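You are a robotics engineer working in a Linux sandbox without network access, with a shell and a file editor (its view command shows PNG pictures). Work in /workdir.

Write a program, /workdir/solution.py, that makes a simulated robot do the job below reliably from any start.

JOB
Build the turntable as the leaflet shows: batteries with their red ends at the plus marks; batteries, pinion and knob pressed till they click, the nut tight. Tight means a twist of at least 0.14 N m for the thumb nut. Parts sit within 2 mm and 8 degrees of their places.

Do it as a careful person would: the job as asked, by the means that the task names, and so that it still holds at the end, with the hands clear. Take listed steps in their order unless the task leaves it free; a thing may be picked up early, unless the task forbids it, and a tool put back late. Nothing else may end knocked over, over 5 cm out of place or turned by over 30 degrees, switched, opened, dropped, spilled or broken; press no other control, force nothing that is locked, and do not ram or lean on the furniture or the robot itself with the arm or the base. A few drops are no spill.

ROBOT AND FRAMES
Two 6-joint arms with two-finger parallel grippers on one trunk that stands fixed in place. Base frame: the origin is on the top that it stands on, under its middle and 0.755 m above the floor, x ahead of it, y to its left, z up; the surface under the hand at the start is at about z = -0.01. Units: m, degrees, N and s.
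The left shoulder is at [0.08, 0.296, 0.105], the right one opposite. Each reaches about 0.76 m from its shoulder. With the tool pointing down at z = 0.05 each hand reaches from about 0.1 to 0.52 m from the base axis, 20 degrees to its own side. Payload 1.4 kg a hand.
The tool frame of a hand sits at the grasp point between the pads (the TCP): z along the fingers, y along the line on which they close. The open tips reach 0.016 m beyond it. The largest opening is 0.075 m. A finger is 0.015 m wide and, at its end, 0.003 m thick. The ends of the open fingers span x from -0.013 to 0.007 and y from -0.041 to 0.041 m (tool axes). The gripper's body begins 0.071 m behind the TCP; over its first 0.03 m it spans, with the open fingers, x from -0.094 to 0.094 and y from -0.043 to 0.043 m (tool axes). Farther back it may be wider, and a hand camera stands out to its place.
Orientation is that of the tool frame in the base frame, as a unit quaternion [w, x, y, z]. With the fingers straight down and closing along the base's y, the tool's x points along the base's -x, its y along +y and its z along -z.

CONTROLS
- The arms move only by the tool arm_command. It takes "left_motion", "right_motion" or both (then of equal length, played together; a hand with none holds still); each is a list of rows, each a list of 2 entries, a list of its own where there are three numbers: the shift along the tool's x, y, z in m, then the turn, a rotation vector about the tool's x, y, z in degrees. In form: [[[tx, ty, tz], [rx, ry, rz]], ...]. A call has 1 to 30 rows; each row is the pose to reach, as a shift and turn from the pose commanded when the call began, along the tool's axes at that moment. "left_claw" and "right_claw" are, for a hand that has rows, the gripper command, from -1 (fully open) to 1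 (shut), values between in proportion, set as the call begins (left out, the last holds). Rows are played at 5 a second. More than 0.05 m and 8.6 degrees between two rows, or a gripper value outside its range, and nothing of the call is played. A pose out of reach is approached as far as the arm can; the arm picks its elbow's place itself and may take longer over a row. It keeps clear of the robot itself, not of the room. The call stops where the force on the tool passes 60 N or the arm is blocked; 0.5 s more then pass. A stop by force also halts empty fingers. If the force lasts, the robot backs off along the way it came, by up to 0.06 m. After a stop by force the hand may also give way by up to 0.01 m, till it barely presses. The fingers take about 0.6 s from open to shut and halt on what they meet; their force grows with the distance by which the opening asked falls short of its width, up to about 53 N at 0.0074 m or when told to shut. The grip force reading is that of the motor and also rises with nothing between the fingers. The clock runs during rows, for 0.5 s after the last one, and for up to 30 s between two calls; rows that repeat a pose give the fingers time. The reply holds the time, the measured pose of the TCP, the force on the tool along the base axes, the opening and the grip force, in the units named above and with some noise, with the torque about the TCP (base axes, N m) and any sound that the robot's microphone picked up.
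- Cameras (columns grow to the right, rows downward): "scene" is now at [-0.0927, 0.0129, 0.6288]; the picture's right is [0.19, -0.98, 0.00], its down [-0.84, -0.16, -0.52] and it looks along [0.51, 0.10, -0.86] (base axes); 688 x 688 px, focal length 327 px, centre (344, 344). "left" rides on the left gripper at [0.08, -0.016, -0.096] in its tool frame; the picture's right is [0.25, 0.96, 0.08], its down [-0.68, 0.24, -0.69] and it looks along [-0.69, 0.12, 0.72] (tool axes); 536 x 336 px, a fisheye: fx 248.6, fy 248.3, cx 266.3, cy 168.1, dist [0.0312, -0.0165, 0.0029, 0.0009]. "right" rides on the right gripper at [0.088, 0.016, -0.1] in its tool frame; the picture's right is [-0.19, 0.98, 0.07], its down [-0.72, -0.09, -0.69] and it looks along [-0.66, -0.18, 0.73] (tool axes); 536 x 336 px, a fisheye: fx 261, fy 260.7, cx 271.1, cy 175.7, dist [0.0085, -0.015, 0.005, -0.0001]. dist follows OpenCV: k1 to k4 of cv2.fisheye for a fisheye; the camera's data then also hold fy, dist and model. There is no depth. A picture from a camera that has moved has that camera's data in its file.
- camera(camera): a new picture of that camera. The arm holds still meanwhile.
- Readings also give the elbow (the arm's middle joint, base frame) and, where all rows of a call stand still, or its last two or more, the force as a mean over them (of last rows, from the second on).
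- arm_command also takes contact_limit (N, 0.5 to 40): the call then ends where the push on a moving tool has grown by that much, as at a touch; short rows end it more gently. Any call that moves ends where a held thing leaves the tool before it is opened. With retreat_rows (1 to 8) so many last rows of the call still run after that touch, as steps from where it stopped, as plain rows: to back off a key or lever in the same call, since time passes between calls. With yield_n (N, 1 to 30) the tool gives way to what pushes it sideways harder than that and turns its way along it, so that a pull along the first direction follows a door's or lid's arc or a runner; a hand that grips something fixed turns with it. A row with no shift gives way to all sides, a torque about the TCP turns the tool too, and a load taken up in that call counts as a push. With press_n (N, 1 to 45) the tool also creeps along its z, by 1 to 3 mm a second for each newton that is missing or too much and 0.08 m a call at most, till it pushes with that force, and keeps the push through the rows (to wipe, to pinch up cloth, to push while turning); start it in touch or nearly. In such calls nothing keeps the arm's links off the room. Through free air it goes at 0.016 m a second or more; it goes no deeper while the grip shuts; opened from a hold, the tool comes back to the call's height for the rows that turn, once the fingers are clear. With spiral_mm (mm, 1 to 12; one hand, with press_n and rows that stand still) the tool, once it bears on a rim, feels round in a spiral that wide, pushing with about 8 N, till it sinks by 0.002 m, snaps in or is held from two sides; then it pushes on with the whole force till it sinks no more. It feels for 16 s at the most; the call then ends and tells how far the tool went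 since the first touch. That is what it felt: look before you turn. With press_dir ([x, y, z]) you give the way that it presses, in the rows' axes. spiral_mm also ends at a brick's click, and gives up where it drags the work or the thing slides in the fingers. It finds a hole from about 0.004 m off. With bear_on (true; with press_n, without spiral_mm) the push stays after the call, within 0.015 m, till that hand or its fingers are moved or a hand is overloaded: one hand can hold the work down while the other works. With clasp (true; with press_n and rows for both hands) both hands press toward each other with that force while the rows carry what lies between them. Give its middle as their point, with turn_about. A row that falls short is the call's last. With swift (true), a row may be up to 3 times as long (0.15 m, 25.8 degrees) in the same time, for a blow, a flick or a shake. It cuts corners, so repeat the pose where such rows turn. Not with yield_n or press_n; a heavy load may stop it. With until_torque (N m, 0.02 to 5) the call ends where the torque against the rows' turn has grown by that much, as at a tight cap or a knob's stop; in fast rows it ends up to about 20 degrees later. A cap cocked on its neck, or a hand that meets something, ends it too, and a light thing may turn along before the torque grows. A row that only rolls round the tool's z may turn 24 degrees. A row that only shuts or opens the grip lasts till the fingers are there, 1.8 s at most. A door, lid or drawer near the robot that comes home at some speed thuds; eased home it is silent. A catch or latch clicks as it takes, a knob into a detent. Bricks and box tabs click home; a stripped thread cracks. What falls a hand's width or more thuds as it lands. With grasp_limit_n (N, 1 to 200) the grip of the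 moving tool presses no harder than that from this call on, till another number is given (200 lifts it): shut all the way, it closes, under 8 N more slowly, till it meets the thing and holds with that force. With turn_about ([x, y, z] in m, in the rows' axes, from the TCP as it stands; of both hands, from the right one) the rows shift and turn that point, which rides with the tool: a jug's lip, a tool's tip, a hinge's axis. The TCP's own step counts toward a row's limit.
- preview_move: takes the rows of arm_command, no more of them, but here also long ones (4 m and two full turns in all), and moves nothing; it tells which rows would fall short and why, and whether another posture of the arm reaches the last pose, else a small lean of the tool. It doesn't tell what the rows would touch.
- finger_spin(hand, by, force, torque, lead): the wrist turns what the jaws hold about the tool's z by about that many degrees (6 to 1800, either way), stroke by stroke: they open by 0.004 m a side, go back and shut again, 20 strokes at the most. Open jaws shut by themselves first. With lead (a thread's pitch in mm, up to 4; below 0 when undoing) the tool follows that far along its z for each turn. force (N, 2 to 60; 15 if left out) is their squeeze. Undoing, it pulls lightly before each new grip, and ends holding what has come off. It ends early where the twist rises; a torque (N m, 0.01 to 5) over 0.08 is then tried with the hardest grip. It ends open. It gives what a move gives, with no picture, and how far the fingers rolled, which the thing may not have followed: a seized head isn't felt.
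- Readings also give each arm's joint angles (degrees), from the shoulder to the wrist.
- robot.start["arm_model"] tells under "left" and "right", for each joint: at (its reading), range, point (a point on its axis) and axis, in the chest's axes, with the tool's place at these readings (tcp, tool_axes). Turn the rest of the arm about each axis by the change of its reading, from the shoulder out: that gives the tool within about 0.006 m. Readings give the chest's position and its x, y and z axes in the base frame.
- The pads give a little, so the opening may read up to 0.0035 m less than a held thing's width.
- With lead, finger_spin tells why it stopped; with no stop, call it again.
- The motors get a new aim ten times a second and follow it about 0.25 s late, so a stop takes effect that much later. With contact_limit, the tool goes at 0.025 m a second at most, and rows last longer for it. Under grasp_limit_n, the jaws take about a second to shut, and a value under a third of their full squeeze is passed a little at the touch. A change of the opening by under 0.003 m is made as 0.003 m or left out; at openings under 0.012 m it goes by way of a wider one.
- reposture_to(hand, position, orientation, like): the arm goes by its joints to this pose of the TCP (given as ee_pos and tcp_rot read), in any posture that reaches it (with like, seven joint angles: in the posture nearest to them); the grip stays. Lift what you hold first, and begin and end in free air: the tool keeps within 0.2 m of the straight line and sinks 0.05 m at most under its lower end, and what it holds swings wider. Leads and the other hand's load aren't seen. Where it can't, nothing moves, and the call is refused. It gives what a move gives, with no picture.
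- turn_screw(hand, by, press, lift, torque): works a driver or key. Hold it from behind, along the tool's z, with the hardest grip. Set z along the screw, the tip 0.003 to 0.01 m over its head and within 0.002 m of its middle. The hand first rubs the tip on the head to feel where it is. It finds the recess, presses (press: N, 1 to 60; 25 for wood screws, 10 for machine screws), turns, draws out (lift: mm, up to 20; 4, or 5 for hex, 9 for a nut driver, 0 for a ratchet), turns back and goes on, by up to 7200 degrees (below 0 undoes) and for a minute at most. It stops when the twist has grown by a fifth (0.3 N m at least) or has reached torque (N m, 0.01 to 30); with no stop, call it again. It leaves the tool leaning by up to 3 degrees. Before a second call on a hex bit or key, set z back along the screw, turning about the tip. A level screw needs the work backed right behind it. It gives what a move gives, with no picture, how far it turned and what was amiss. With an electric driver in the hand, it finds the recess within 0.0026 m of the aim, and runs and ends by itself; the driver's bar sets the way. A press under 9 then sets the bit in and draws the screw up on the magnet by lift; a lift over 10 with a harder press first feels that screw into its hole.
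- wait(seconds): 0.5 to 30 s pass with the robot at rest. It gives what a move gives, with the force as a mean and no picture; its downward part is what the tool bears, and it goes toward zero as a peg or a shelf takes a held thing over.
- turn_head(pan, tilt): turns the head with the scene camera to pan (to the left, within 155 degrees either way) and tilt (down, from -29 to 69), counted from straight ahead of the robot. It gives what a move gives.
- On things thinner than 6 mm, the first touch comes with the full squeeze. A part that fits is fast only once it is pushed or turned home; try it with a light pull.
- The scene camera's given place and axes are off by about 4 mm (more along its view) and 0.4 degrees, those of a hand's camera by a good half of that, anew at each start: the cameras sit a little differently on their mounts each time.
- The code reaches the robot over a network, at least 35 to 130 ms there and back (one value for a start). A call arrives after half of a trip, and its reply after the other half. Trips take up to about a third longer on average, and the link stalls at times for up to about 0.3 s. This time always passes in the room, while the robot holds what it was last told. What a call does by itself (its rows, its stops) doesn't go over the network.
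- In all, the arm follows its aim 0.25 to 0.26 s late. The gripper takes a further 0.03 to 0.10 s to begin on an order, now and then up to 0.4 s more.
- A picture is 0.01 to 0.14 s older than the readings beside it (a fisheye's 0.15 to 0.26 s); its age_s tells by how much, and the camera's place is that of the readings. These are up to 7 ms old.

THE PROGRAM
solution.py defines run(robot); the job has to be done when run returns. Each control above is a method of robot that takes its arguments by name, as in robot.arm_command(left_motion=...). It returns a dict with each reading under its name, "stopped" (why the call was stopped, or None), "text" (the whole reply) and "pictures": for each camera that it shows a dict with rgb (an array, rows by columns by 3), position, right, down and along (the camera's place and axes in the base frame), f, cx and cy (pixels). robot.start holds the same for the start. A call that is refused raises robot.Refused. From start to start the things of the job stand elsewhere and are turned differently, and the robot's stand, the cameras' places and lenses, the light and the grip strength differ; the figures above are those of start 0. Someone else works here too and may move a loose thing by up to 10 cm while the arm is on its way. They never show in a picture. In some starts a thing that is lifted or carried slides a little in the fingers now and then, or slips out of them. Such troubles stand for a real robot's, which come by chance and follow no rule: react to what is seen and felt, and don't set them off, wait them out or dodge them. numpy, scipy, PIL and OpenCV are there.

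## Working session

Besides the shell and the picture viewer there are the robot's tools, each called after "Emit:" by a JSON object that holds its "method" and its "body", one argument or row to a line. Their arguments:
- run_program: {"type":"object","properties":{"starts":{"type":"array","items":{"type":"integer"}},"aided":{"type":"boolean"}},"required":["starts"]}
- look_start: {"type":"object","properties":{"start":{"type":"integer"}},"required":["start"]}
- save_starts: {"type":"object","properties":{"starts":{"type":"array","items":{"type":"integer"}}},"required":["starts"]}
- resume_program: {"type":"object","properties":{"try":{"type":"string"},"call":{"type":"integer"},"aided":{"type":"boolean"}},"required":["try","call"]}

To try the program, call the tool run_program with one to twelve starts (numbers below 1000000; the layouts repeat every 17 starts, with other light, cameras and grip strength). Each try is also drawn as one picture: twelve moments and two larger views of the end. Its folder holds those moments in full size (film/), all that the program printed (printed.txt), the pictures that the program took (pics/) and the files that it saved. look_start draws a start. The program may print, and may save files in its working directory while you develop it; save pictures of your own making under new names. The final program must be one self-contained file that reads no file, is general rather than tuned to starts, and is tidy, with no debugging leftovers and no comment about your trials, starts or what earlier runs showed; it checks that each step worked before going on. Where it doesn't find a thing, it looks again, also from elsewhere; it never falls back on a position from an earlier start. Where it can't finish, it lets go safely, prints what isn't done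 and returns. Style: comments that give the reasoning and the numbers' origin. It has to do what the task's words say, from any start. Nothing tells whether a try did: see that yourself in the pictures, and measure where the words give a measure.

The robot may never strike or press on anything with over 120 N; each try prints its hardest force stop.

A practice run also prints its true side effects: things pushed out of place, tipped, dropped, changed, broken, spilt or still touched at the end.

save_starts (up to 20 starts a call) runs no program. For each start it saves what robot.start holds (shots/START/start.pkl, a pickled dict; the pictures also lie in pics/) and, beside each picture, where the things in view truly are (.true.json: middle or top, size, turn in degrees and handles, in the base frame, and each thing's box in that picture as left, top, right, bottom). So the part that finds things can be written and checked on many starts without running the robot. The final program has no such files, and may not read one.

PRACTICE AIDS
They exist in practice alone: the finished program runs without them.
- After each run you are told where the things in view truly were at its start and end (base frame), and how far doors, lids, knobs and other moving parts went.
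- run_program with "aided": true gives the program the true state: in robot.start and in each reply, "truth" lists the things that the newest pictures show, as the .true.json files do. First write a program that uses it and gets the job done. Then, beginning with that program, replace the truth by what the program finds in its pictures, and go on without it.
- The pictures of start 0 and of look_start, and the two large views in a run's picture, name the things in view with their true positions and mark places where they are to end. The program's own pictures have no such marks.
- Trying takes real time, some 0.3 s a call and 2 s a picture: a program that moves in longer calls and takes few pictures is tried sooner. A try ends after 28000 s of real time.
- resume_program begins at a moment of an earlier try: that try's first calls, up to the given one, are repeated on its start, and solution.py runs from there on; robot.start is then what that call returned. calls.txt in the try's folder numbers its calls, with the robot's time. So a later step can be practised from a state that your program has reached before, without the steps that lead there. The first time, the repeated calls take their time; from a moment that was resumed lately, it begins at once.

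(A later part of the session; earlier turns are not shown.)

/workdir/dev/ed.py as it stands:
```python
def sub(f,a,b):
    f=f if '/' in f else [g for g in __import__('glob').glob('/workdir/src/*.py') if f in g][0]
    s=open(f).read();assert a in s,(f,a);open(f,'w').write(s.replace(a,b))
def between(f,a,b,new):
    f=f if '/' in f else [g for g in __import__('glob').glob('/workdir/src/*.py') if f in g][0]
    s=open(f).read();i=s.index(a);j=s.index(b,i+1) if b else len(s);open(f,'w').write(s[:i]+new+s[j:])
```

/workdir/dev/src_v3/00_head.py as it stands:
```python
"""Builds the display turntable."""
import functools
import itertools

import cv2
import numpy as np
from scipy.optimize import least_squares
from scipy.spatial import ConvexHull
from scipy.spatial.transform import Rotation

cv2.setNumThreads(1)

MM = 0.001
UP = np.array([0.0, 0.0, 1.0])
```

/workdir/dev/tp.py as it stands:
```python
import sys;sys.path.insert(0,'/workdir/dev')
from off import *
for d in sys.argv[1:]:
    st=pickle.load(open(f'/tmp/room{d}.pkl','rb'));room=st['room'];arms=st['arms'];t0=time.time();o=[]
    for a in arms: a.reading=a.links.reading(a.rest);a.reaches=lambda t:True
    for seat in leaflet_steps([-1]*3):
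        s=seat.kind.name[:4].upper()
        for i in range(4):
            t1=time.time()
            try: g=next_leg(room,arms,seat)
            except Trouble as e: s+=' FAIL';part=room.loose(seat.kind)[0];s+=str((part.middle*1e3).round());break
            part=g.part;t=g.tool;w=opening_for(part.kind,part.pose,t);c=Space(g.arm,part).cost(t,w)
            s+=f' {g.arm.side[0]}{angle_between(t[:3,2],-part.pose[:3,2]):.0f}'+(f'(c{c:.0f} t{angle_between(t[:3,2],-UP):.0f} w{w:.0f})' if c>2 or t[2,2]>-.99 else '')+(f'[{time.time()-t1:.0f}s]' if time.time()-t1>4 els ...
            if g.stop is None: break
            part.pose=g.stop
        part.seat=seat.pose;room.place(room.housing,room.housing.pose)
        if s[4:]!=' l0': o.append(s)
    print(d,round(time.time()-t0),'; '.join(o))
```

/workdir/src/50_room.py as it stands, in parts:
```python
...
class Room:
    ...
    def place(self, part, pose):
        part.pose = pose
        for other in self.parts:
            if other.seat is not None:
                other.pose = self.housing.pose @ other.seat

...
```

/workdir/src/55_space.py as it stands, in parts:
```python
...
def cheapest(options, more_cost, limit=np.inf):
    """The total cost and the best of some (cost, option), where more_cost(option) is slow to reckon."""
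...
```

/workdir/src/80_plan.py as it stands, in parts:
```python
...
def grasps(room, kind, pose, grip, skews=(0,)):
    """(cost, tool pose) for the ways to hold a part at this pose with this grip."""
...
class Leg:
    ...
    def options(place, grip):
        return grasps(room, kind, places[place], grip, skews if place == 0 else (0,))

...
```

```bash
cd /workdir && ls src && cat src/80_plan.py && sed -n 60,175p src/55_space.py
```

```text
00_head.py
10_geom.py
20_solids.py
25_models.py
30_picture.py
40_linkage.py
50_room.py
55_space.py
60_arm.py
65_search.py
70_calibrate.py
75_survey.py
80_plan.py


# ----------------------------------------------------------------------------
# Planning how a part gets to its seat: in one go, or by way of free spots on the
# table, where it is stood up, turned round or left for the other arm.
# ----------------------------------------------------------------------------

PINCH = 11 * MM  # along the tool's z, the middle of the patch with which the fingertips hold
TIPS = np.array([(x, y, 16) for x in (-5, 7) for y in (-1, 1)])  # mm, but y is only a side
SPINS = np.array([turn(z=spin) for spin in range(0, 360, 6)])
SPARE, SPARE_AT_SEAT = 14, 5  # mm by which the fingers open wider than a part


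def grips(kind, fine):
    """(lean, height): the hand leans about the line on which the fingers close, and they hold the
    part this high (mm) on its axis. Near the table a hand leans by little more than 45 degrees,
    so leans near 45 serve to stand a part up. The fine ones are for parts in cramped places."""
    upright, halfway = (0, 12, 24, 36), (43, 47, 52)
    lying = np.arange(60, 136, 7.5 if fine else 15) if kind.rolls else ()
    found = [(lean, kind.top / 2) for lean in lying]
    if kind is BATTERY:
        found += [(lean, kind.top / 2) for lean in halfway]
        found += itertools.product((*halfway, *lying) if fine else (), (8, kind.top - 8))
    else:
        for lean in upright + halfway:
            corner = 5 * np.cos(np.radians(lean)) + 7 * np.sin(np.radians(lean))
            found.append((lean, min(kind.top - 2, kind.top - kind.depth + corner)))
    return sorted({(side * lean, height) for lean, height in found for side in (-1, 1)})


def opening_for(kind, pose, tool):
    """The opening that lets the fingers, 22 mm broad near their tips, pass a part that may lie askew."""
    skew = np.arcsin(min(0.8, abs(pose[:3, 2] @ tool[:3, 1])))
    return kind.width / np.cos(skew) + 22 * np.tan(skew) + SPARE


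def grasps(room, kind, pose, grip, skews=(0,)):
    """(cost, tool pose) for the ways to hold a part at this pose with this grip."""
    lean, height = grip
    # All parts but the red gear are round where they are held.
    spins = SPINS[::len(SPINS) // 4] if kind is RED_GEAR else turn(z=heading(pose[2, :3])) @ SPINS
    pinched, options = pose @ shift(z=height * MM), []
    for skew in skews:
        tools = about(pinched[:3, 3], turn(z=skew)) @ pinched @ spins @ (DOWN @ turn(y=lean) @ shift(z=-PINCH))
        # Where the fingertips would meet the ground, they have to hold the part higher up.
        tips = (TIPS * [1, kind.width / 2 + 2.5, 1] * MM) @ tools[:, :3, :3].swapaxes(1, 2) + tools[:, None, :3, 3]
        rises = (room.ground(tips) + 0.5 * MM - tips[..., 2]).max(1, initial=0)
        tools[:, 2, 3] += rises
        tilts = np.degrees(np.arccos(-tools[:, 2, 2].clip(-1, 1)))
        costs = (tilts / 20) ** 2 + (rises / MM / 1.5) ** 2 + (tools[:, 2, 1] / 0.3) ** 2 + (skew / 15) ** 2
        usable = (tilts < 57) & (rises < 4 * MM) & (costs < 14)
        options += zip(costs[usable], tools[usable])
    return options


def best_grasp(space, options, opening, leeway):
    """The cost and the pose of the best of these grasps that has room; opening is a function of the pose."""
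    def cost(tool):
        cramp = space.cost(tool, opening(tool), ask=leeway > 1)
        return cramp + (space.links.joints(tool)[5] / 150) ** 2 if cramp < leeway * CRAMPED else np.inf

    return cheapest(options, cost, 10 * leeway + CRAMPED)


def free_spots(room, arms, part):
    """Roomy places for a part: some that both arms reach well, and some near where it is."""
    kind, spots = part.kind, TABLE[::8, ::8].reshape(-1, 3)
    spots = spots[(spots[:, 0] > 0.13) & room.is_open(spots) & (room.wall_gaps(spots) > 0.13)]
    spots = spots + np.outer(room.ground(spots), UP)
    gaps = KDTree(room.points(without=part)[:, :2]).query(spots[:, :2])[0] - kind.reach
    uneven = (room.ground(spots[:, None] + (kind.reach + 0.012) * circle(16)) != spots[:, 2:]).mean(1)
    # The platter is too big to keep off the board's edge, but also to tilt much on it.
    flaws = 8 * short(gaps, 0.06) + np.where(gaps < 0.012, np.inf, uneven * (4 if kind is PLATTER else 1000))
    reaches = np.array([length((spots - arm.links.base)[:, :2]) for arm in arms])
    chosen = []
    for costs in (flaws + (reaches.max(0) / 0.3) ** 4,
                  flaws + ((reaches.min(0) - 0.28) / 0.08) ** 2 + 4 * length(spots - part.middle)):
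        for _ in range(4):
            if costs.min() < 30:
                chosen.append(spots[costs.argmin()])
                costs[length(spots - chosen[-1]) < 0.05] = np.inf
    return chosen


def stopovers(room, arms, part):
    """Poses in which a part may be put down on its way."""
    kind, turns = part.kind, []
    if kind is not BATTERY:
        turns += [turn(z=spin) for spin in ((0, 45) if kind is RED_GEAR else (0,))]
    if kind is BATTERY or part.pose[2, 2] < 0.7:
        turns += [turn(z=yaw) @ turn(y=90) for yaw in range(0, 360, 45)]
    poses = []
    for pose, spot in itertools.product(turns, free_spots(room, arms, part)):
        lowest = apply(pose, kind.skin)[:, 2].min()
        poses.append(placed(pose, spot - np.r_[apply(pose, kind.middle)[:2], lowest]))
    return poses


class Leg:
    """One carry: the arm takes the part with this tool pose, and lets go of it at the stop or in its seat."""

    def __init__(self, part, arm, tool, stop):
        self.part, self.arm, self.tool, self.stop = part, arm, tool, stop


def plan(room, arms, part, seat, leeway, limit):
    """The cost and the first leg of the best way for a part into its seat. The first arm builds."""
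    kind, fine = part.kind, leeway > 1
    places = [part.pose, room.housing.pose @ seat.pose, *stopovers(room, arms, part)]
    spaces = {arm: Space(arm, without=part) for arm in arms}
    holds = set(itertools.product(range(len(arms)), grips(kind, fine)))
    # Closing fingers turn a long part that lies askew between them.
    skews = (0, 20, -20, 40, -40) if fine and kind.height > 3 * kind.radius and abs(part.pose[2, 2]) < 0.7 else (0,)

    @functools.cache
    def options(place, grip):
        return grasps(room, kind, places[place], grip, skews if place == 0 else (0,))

    def least(place, grip):
        return min((cost for cost, _ in options(place, grip)), default=np.inf)

    @functools.cache
    def best(place, hold):
        def opening(tool):
            return kind.width + SPARE_AT_SEAT if place == 1 else opening_for(kind, places[place], tool)

        return best_grasp(spaces[arms[hold[0]]], options(place, hold[1]), opening, leeway)

    # The nodes are places, by their numbers, and holds; each step joins one with the other.
    def steps_from(node):
        for other in range(1, len(places)) if node in holds else holds:
            (arm, grip), place = (node, other) if node in holds else (other, node)
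            if place != 1 and length(places[place][:3, 3] - arms[arm].links.base) < (0.5 if place else 0.68):
                yield 2 + 0.3 * arm + least(place, grip), other
            elif place == 1 and arm == 0 and (kind is not BATTERY or grip[1] == kind.top / 2):
                # A leaning hand matters most at the seat, where it has to be exact.
                yield 6 * least(place, grip), other

    def more_cost(a, b):
        hold, place = (a, b) if a in holds else (b, a)
        return best(place, hold)[0] - least(place, hold[1])

    cost, path = shortest_path(steps_from, more_cost, limit)
    log('plan', kind.name, part.middle * 1e3, round(cost, 1), [(n[0], *np.round(n[1]).tolist()) if n in holds else (places[n][:3, 3] * 1e3).round().tolist() for n in path])
    return cost, path and Leg(part, arms[path[1][0]], best(*path[:2])[1], None if path[2] == 1 else places[path[2]])


def next_leg(room, arms, seat):
    """The first leg for the part that is easiest to bring to a seat."""
    for leeway in (1, 1.3, 3):
        best = np.inf, None
        for part in sorted(room.loose(seat.kind), key=lambda part: length(part.middle - room.housing.middle)):
            best = min(best, plan(room, arms, part, seat, leeway, best[0] - 1), key=lambda entry: entry[0])
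        if best[1]:
            return best[1]
    raise Trouble(f"no hand gets at the {seat.kind.name}")
                heapq.heappush(queue, (cost + more, next(order), False, [*path, node]))
    return np.inf, []


class Space:
    """Rates poses of one hand, with things standing as they do now and the other arm at rest."""

    def __init__(self, arm, without=None):
        self.arm, self.links, self.room = arm, arm.links, arm.room
        points = self.room.points(without or arm.held)
        self.tall, self.tree = points[points[:, 2] > 0.06], KDTree(points)
        self.columns = np.ascontiguousarray(np.c_[points, np.ones(len(points))].T, np.float32)
        self.trunk = np.vstack([MAST, *arm.other.links.bones(arm.other.rest)])

    def hand_gap(self, tool, width):
        """The hand's least gap to things and the table, beyond what its blocks should keep."""
        shell = hand_shell(round(width))
        gaps = [apply(tool, block.corners)[:, 2].min() - self.room.level - keep for block, keep in shell if keep]
        # Only what lies within 0.04 m of the hand's bounding box is of interest.
        x, y, z = local = np.float32(inverse(tool)[:3]) @ self.columns
        local = local[:, (abs(x) < 0.15) & (abs(y) < 0.1) & (z < 0.055)].T
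        return min(gaps + [block.least_distance(local, 0.04 + keep) - keep for block, keep in shell])

    def load_gap(self, kind, pose):
        """The least gap between a carried part and things, walls or the table."""
        skin = apply(pose, kind.skin[::1 + len(kind.skin) // 600])
        return min(self.tree.query(skin, distance_upper_bound=0.04)[0].min(), self.room.wall_gaps(skin).min(),
                   skin[:, 2].min() - self.room.level)

    def arm_gaps(self, tool, width):
        """The gaps to the robot's own trunk, and from the arm's high parts to the room."""
        _, elbow, wrist, _ = self.links.frames(self.links.joints(tool))
        blocks = [(WRIST_MOTOR, wrist), *((block, tool) for block, _ in hand_shell(round(width)))]
        outermost = np.vstack([elbow[:3, 3] + ELBOW_RADIUS * circle(16),
                               *(apply(pose, block.corners) for block, pose in blocks)])
        # The other arm rests only about where it should, so it is given a wider berth.
        trunk = [(np.vstack(self.links.bones(tool)[:2]), ARM_RADIUS), (self.trunk, ARM_RADIUS + 0.025)]
        return (min(block.distance(apply(inverse(pose), bones)).min() - radius
                    for block, pose in blocks for bones, radius in trunk),
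                min(WRIST_MOTOR.least_distance(apply(inverse(wrist), self.tall), 0.1),
                    self.room.wall_gaps(outermost).min()))

    def gaps(self, tool, width):
        """Degrees left to a joint limit, the two gaps of the arm and that of the hand."""
        return np.array([self.links.slack(tool), *self.arm_gaps(tool, width), self.hand_gap(tool, width)])

    def cost(self, tool, width, enough=0.005, ask=False):
        """0 for a roomy pose, and more the more the gaps fall short. The trunk's
        model is rough, so where it alone is in the way, the robot may be asked."""
        slack = self.links.slack(tool)
        if slack < 0:
            return np.inf
        to_trunk, to_room = self.arm_gaps(tool, width)
        cost = short(slack, 6) + 2 * CRAMPED * short(to_room, 0.01 + enough)
        if cost < 4 * CRAMPED:
            cost += 4 * short(self.hand_gap(tool, width), enough)
        if ask and cost < CRAMPED / 2 and -0.016 < to_trunk < 0.004 and self.arm.reaches(tool):
            to_trunk = 0.004 + to_trunk / 10
        return cost + CRAMPED * short(to_trunk, 0.01 + enough)


def waypoints(links, ends):
    """Poses by which a hand may get round things: above and beside its two ends, and half way
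    out from the shoulder, where there is room to turn the wrist."""
    poses = []
    for end in ends:
        inward = unit((links.base - end[:3, 3]) * [1, 1, 0])
        poses += [shift(*(inward * reach + rise * UP)) @ end
                  for reach in (0, 0.06, -0.06) for rise in (0.025, 0.05, 0.08, 0.12)]
        for other, (reach, height) in itertools.product(ends, ((0.2, 0.15), (0.26, 0.15), (0.26, 0.09))):
            poses.append(links.upright(links.joints(end)[0], reach, height, links.joints(other)[5]))
    return poses


def free_way(arm, target, width, share):
    """The rows of the shortest way to the target that keeps this share of the roomy gaps, if there is one."""
    space, links, ends = Space(arm), arm.links, [arm.pose, target]

    def gaps(pose):
        found = space.gaps(pose, width)
        if arm.held:
            found[3] = min(found[3], space.load_gap(arm.held.kind, pose @ arm.grip))
        return found / ROOMY

    at_ends = [gaps(end) for end in ends]

    def is_free(pose):
        # Near a cramped end it is enough that the gaps grow, to the full over 100 mm.
        needed = [there + share * length(difference(end, pose)) / 100 - 0.15 for end, there in zip(ends, at_ends)]
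        return (gaps(pose) >= np.minimum(share, np.minimum(*needed))).all()

    nodes = ends + waypoints(links, ends)
    # The arm's big joints move the hand much farther than those of the wrist.
    joints = np.array([links.joints(node) for node in nodes]) * [1, 1, 1, 0.5, 0.5, 0.3]
    to_go = length(joints - joints[1])

    def detours(a):
        return zip(length(joints - joints[a]) + to_go - to_go[a] + 3, range(len(nodes)))

    def blocked(a, b):
        return 0 if all(map(is_free, links.sweep(nodes[a], nodes[b], pace=0.4)[::-1])) else np.inf

    _, path = shortest_path(detours, blocked)
    # The repeated row keeps the arm from cutting the corner.
    return [row for a, b in zip(path, path[1:]) for row in (*links.sweep(nodes[a], nodes[b]), nodes[b])]
```

```bash
cd /workdir && python - <<'F'
import sys;sys.path.insert(0,'/workdir/dev')
from ed import *
sub('80_'," & (costs < 14)","")
sub('80_',"cheapest(options, cost, 10 * leeway + CRAMPED)","cheapest(options, cost)")
sub('80_','''        return grasps(room, kind, places[place], grip, skews if place == 0 else (0,))

    def least(place, grip):
        return min((cost for cost, _ in options(place, grip)), default=np.inf)
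''','''        found = sorted(grasps(room, kind, places[place], grip, (0,) if place else skews), key=lambda entry: entry[0])
        # Awkward grasps are only worth a thought where there is no choice of the place.
        return [entry for entry in found if entry[0] < found[0][0] + (2 if place > 1 else 12 * leeway)]

    def least(place, grip):
        return min((cost for cost, _ in options(place, grip)), default=np.inf)
''')
sub('55_',"-0.016 < to_trunk","-0.022 < to_trunk")
F
python dev/tp.py 18 47 12 15 > /tmp/o1 & python dev/tp.py 34 26 20 23 >/tmp/o2; wait; cat /tmp/o1 /tmp/o2
```

```text
18 23 BATT r90[5s] l90; BATT r90 l105(c0 t15 w28); BATT r75(c0 t16 w28) l90; MOTO r0 l0; PLAT r0 l0; SPEE r36(c0 t36 w34) l0; THUM r0 l0
47 38 BATT l90(c0 t19 w28); BATT l90(c0 t18 w28); BATT r101(c1 t18 w49) l90; BALL l0[4s]; BALL l90 l47(c7 t43 w30) l0; PLAT r0 l0; SPEE r120(c37 t30 w34)[9s] l47(c5 t43 w34)[7s]; THUM r36(c1 t36 w42) l0
12 44 BATT l90; BATT l90; BATT r75(c1 t23 w28) l90; BALL l0[7s]; BALL l0[8s]; BALL l0[7s]; BALL l90[7s] l47(c7 t43 w30)[7s] l0; PLAT r0 l0; SPEE r12(c0 t12 w34) l0; THUM r12(c31 t12 w42) l0
15 8 BATT l90; BATT l90; BATT l105(c8 t33 w28); PLAT r0 l0; THUM r12(c0 t12 w42) l0
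34 15 BATT l105(c0 t16 w28); BATT l105(c0 t23 w28); BATT r90(c6 t24 w28) l90; BALL l47(c7 t43 w30)[6s] l0; PLAT r0 l0; SPEE r0 l0; THUM r0 l0
26 7 BATT l90; BATT l90(c0 t16 w28); BATT l120(c8 t30 w28) l90; PLAT r0 l0; SPEE r0 l0; THUM r12(c0 t12 w42) l0
20 13 BATT l90; BATT l90; BATT l90(c0 t12 w28); MOTO r0 l0; PINI r0 l0; PLAT r0 l0; SPEE r0 l0; THUM r12(c0 t12 w42) l0
23 16 BATT r90 l90; BATT r135(c2 t45 w28) r90 l90; BATT r104(c0 t20 w36)[5s] l90; PLAT r0 l0; SPEE l24(c1 t24 w34) l0; THUM r0 l0
```

```bash
cd /workdir; wc -l src/*.py; cat src/00_head.py src/10_geom.py src/20_solids.py
```

```text
   17 src/00_head.py
   89 src/10_geom.py
  146 src/20_solids.py
  126 src/25_models.py
  189 src/30_picture.py
  106 src/40_linkage.py
   82 src/50_room.py
  164 src/55_space.py
  172 src/60_arm.py
  201 src/65_search.py
   85 src/70_calibrate.py
  147 src/75_survey.py
  158 src/80_plan.py
 1682 total
"""Builds the display turntable."""
import contextlib
import functools
import heapq
import itertools

import cv2
import numpy as np
from scipy.optimize import least_squares
from scipy.spatial import ConvexHull, KDTree
from scipy.spatial.transform import Rotation

cv2.setNumThreads(1)

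MM = 0.001
UP = np.array([0.0, 0.0, 1.0])


# ----------------------------------------------------------------------------
# Poses are 4 x 4 matrices; lengths are in m and angles in degrees.
# ----------------------------------------------------------------------------

def shift(x=0.0, y=0.0, z=0.0):
    pose = np.eye(4)
    pose[:3, 3] = x, y, z
    return pose


def turn(x=0.0, y=0.0, z=0.0):
    """The turn by the rotation vector (x, y, z)."""
    pose = np.eye(4)
    pose[:3, :3] = cv2.Rodrigues(np.radians([x, y, z], dtype=float))[0]
    return pose


def inverse(pose):
    out = np.eye(4)
    out[:3, :3] = pose[:3, :3].T
    out[:3, 3] = -pose[:3, 3] @ pose[:3, :3]
    return out


def apply(pose, points):
    return np.asarray(points) @ pose[:3, :3].T + pose[:3, 3]


def placed(pose, position):
    """The same orientation at another position."""
    out = pose.copy()
    out[:3, 3] = position
    return out


def about(point, rotation):
    """The rotation, made about a point instead of the origin."""
    return placed(rotation, point - apply(rotation, point))


def nudged(pose, step):
    """The pose shifted by step[:3] (mm) and turned by step[3:], in its own axes."""
    return pose @ placed(turn(*step[3:]), np.asarray(step[:3]) * MM)


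def difference(pose, other):
    """The step for nudged() that leads from pose to other."""
    step = inverse(pose) @ other
    return np.r_[step[:3, 3] / MM, Rotation.from_matrix(step[:3, :3]).as_rotvec(degrees=True)]


def length(vectors):
    return np.sqrt(np.einsum("...i,...i", vectors, vectors))


def unit(vectors):
    return vectors / np.maximum(length(vectors), 1e-12)[..., None]


def heading(vector):
    return np.degrees(np.arctan2(vector[1], vector[0]))


def angle_between(a, b):
    return np.degrees(np.arctan2(length(np.cross(a, b)), np.dot(a, b)))


def wrapped(angle, period=360.0):
    return (angle + period / 2) % period - period / 2


def swing(a, b):
    """The shortest turn that takes direction a to direction b."""
    axis = np.cross(a, b)
    if length(axis) < 1e-9:
        axis = np.cross(a, [0.6, 0.8, 0.0])
    return turn(*unit(axis) * angle_between(a, b))


def wobble(deviations, pose):
    """The covariance of a step of this pose, if the outer frame takes steps with these standard deviations."""
    moves = np.array([100 * difference(pose, nudged(np.eye(4), step / 100) @ pose) for step in np.diag(deviations)])
    return moves.T @ moves


def spread(xy, z, tilt, spin, pose=np.eye(4), centre=(0, 0, 0)):
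    """The same for steps along the outer axes, with the turns made about a point of the pose."""
    return wobble([xy, xy, z, tilt, tilt, spin], shift(*-apply(pose, centre)) @ pose)

# ----------------------------------------------------------------------------
# Solid models: tubes and convex blocks that can be ray-cast and outlined.
# ----------------------------------------------------------------------------

class Tube:
    """An upright cylinder, hollow if it has a bore. Sizes are given in mm."""

    def __init__(self, radius, bottom, top, colour, at=(0, 0), bore=0, lid=None, outlined=True):
        self.radius, self.bore = radius * MM, bore * MM
        self.bottom, self.top = bottom * MM, top * MM
        self.centre = np.array([at[0], at[1], 0]) * MM
        self.low = self.centre + np.array([-radius, -radius, bottom]) * MM
        self.high = self.centre + np.array([radius, radius, top]) * MM
        self.outlined = outlined
        # The light comes from above: walls are dimmer than tops, bores dimmer still.
        colour = np.array(colour, float)
        self.shades = np.array([0.8 * colour, colour if lid is None else lid, 0.55 * colour])

    def cast(self, eye, rays):
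        """Distance to the first hit along each ray (inf for none) and the colour there."""
        eye = eye - self.centre
        a = np.maximum(rays[:, 0] ** 2 + rays[:, 1] ** 2, 1e-12)
        b = rays[:, :2] @ eye[:2]
        c = eye[:2] @ eye[:2]
        hits = np.full((3, len(rays)), np.inf)
        for face, radius, root in ((0, self.radius, -1), (2, self.bore, 1)):
            if radius:
                square = b * b - a * (c - radius ** 2)
                t = (root * np.sqrt(np.maximum(square, 0)) - b) / a
                z = eye[2] + t * rays[:, 2]
                good = (square > 0) & (t > 0) & (z > self.bottom) & (z < self.top)
                hits[face, good] = t[good]
        if not self.bottom < eye[2] < self.top:
            t = (np.clip(eye[2], self.bottom, self.top) - eye[2]) / (rays[:, 2] + 1e-12)
            square = c + t * (2 * b + t * a)
            good = (t > 0) & (square < self.radius ** 2) & (square >= self.bore ** 2)
            hits[1, good] = t[good]
        return hits.min(0), self.shades[hits.argmin(0)]

    def outline(self, eye, spacing):
        """Points and tangents along the rims and the two silhouette lines."""
        points, tangents = [], []
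        for radius in filter(None, (self.radius, self.bore)):
            ring = circle(6.3 * radius / spacing)
            for z in (self.bottom, self.top):
                points.append(self.centre + radius * ring + z * UP)
                tangents.append(np.cross(UP, ring))
        toward = (eye - self.centre)[:2]
        if length(toward) > 1.05 * self.radius:
            heights = self.bottom + fractions(self.top - self.bottom, spacing) * (self.top - self.bottom)
            for side in (-1, 1):
                at = np.arctan2(toward[1], toward[0]) + side * np.arccos(self.radius / length(toward))
                foot = self.centre + self.radius * np.array([np.cos(at), np.sin(at), 0])
                points.append(foot + heights[:, None] * UP)
                tangents.append(np.tile(UP, (len(heights), 1)))
        return np.vstack(points), np.vstack(tangents)

    def skin(self, spacing):
        """Points all over the wall and the two ends."""
        rings = [(self.radius, z) for z in steps(self.bottom, self.top, spacing)]
        rings += [(r, z) for r in steps(self.bore, self.radius, spacing)[:-1] for z in (self.bottom, self.top)]
        return np.vstack([self.centre + r * circle(6.3 * r / spacing) + z * UP for r, z in rings])


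class Block:
    """The convex hull of some corners, given in mm."""

    def __init__(self, corners, colour, outlined=True):
        self.corners = np.array(corners, float) * MM
        self.low, self.high = self.corners.min(0), self.corners.max(0)
        self.outlined = outlined
        hull = ConvexHull(self.corners)
        self.planes = np.unique(hull.equations.round(7), axis=0)
        self.shades = np.outer(np.where(self.planes[:, 2] > 0.9, 1.0, 0.8), colour)
        # Creases of under 20 degrees make no edge in a picture.
        self.edges = {tuple(sorted(set(hull.simplices[i]) & set(hull.simplices[j])))
                      for i, others in enumerate(hull.neighbors) for j in others
                      if hull.equations[i, :3] @ hull.equations[j, :3] < 0.94}

    def cast(self, eye, rays):
        rate = self.planes[:, :3] @ rays.T + 1e-12
        t = -(self.planes[:, :3] @ eye + self.planes[:, 3])[:, None] / rate
        entries = np.where(rate < 0, t, -np.inf)
        enter, leave = entries.max(0), np.where(rate > 0, t, np.inf).min(0)
        return np.where((enter < leave) & (enter > 0), enter, np.inf), self.shades[entries.argmax(0)]

    def outline(self, eye, spacing):
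        points, tangents = [], []
        for i, j in sorted(self.edges):
            along = self.corners[j] - self.corners[i]
            points.append(self.corners[i] + fractions(length(along), spacing)[:, None] * along)
            tangents.append(np.tile(unit(along), (len(points[-1]), 1)))
        return np.vstack(points), np.vstack(tangents)

    def distance(self, points):
        """How far points lie outside (below 0 inside); too small rather than too large."""
        return (self.planes[:, :3] @ points.T + self.planes[:, 3:]).max(0)

    def least_distance(self, points, cap):
        """The distance of the nearest of many points, if that is under the cap."""
        return self.distance(points).min(initial=cap)

    def skin(self, spacing):
        """Points all over the bounding box."""
        ticks = [steps(low, high, spacing) for low, high in zip(self.low, self.high)]
        points = np.array(list(itertools.product(*ticks)))
        return points[self.distance(points) > -1e-5]


def circle(count):
    around = np.linspace(0, 2 * np.pi, max(8, int(count)), endpoint=False)
    return np.c_[np.cos(around), np.sin(around), 0 * around]


def steps(low, high, spacing):
    return np.linspace(low, high, int(np.ceil((high - low) / spacing)) + 1)


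def fractions(span, spacing):
    count = max(1, int(span / spacing))
    return (np.arange(count) + 0.5) / count


def box(xs, ys, zs, colour, outlined=True):
    return Block(list(itertools.product(xs, ys, zs)), colour, outlined)


def cast_rays(bodies, eye, rays):
    """Distance and colour (nan for none) of the first hit on a list of (solids, pose)."""
    depth, colours = np.full(len(rays), np.inf), np.full((len(rays), 3), np.nan)
    axis = unit(rays.sum(0))
    fan = np.arccos((rays @ axis).min(initial=1))
    for solids, pose in bodies:
        local_eye, local_rays = apply(inverse(pose), eye), rays @ pose[:3, :3]
        # Solids whose bounding ball lies outside the fan of rays are skipped.
        low, high = np.array([(solid.low, solid.high) for solid in solids]).swapaxes(0, 1)
        toward = (low + high) / 2 - local_eye
        off_axis = np.arccos(np.clip(unit(toward) @ (axis @ pose[:3, :3]), -1, 1))
        in_fan = length(toward) * np.sin(np.clip(off_axis - fan, 0, np.pi / 2)) < length(high - low) / 2
        for solid in itertools.compress(solids, in_fan):
            distance, colour = solid.cast(local_eye, local_rays)
            nearer = distance < depth
            depth[nearer], colours[nearer] = distance[nearer], colour[nearer]
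    return depth, colours
```

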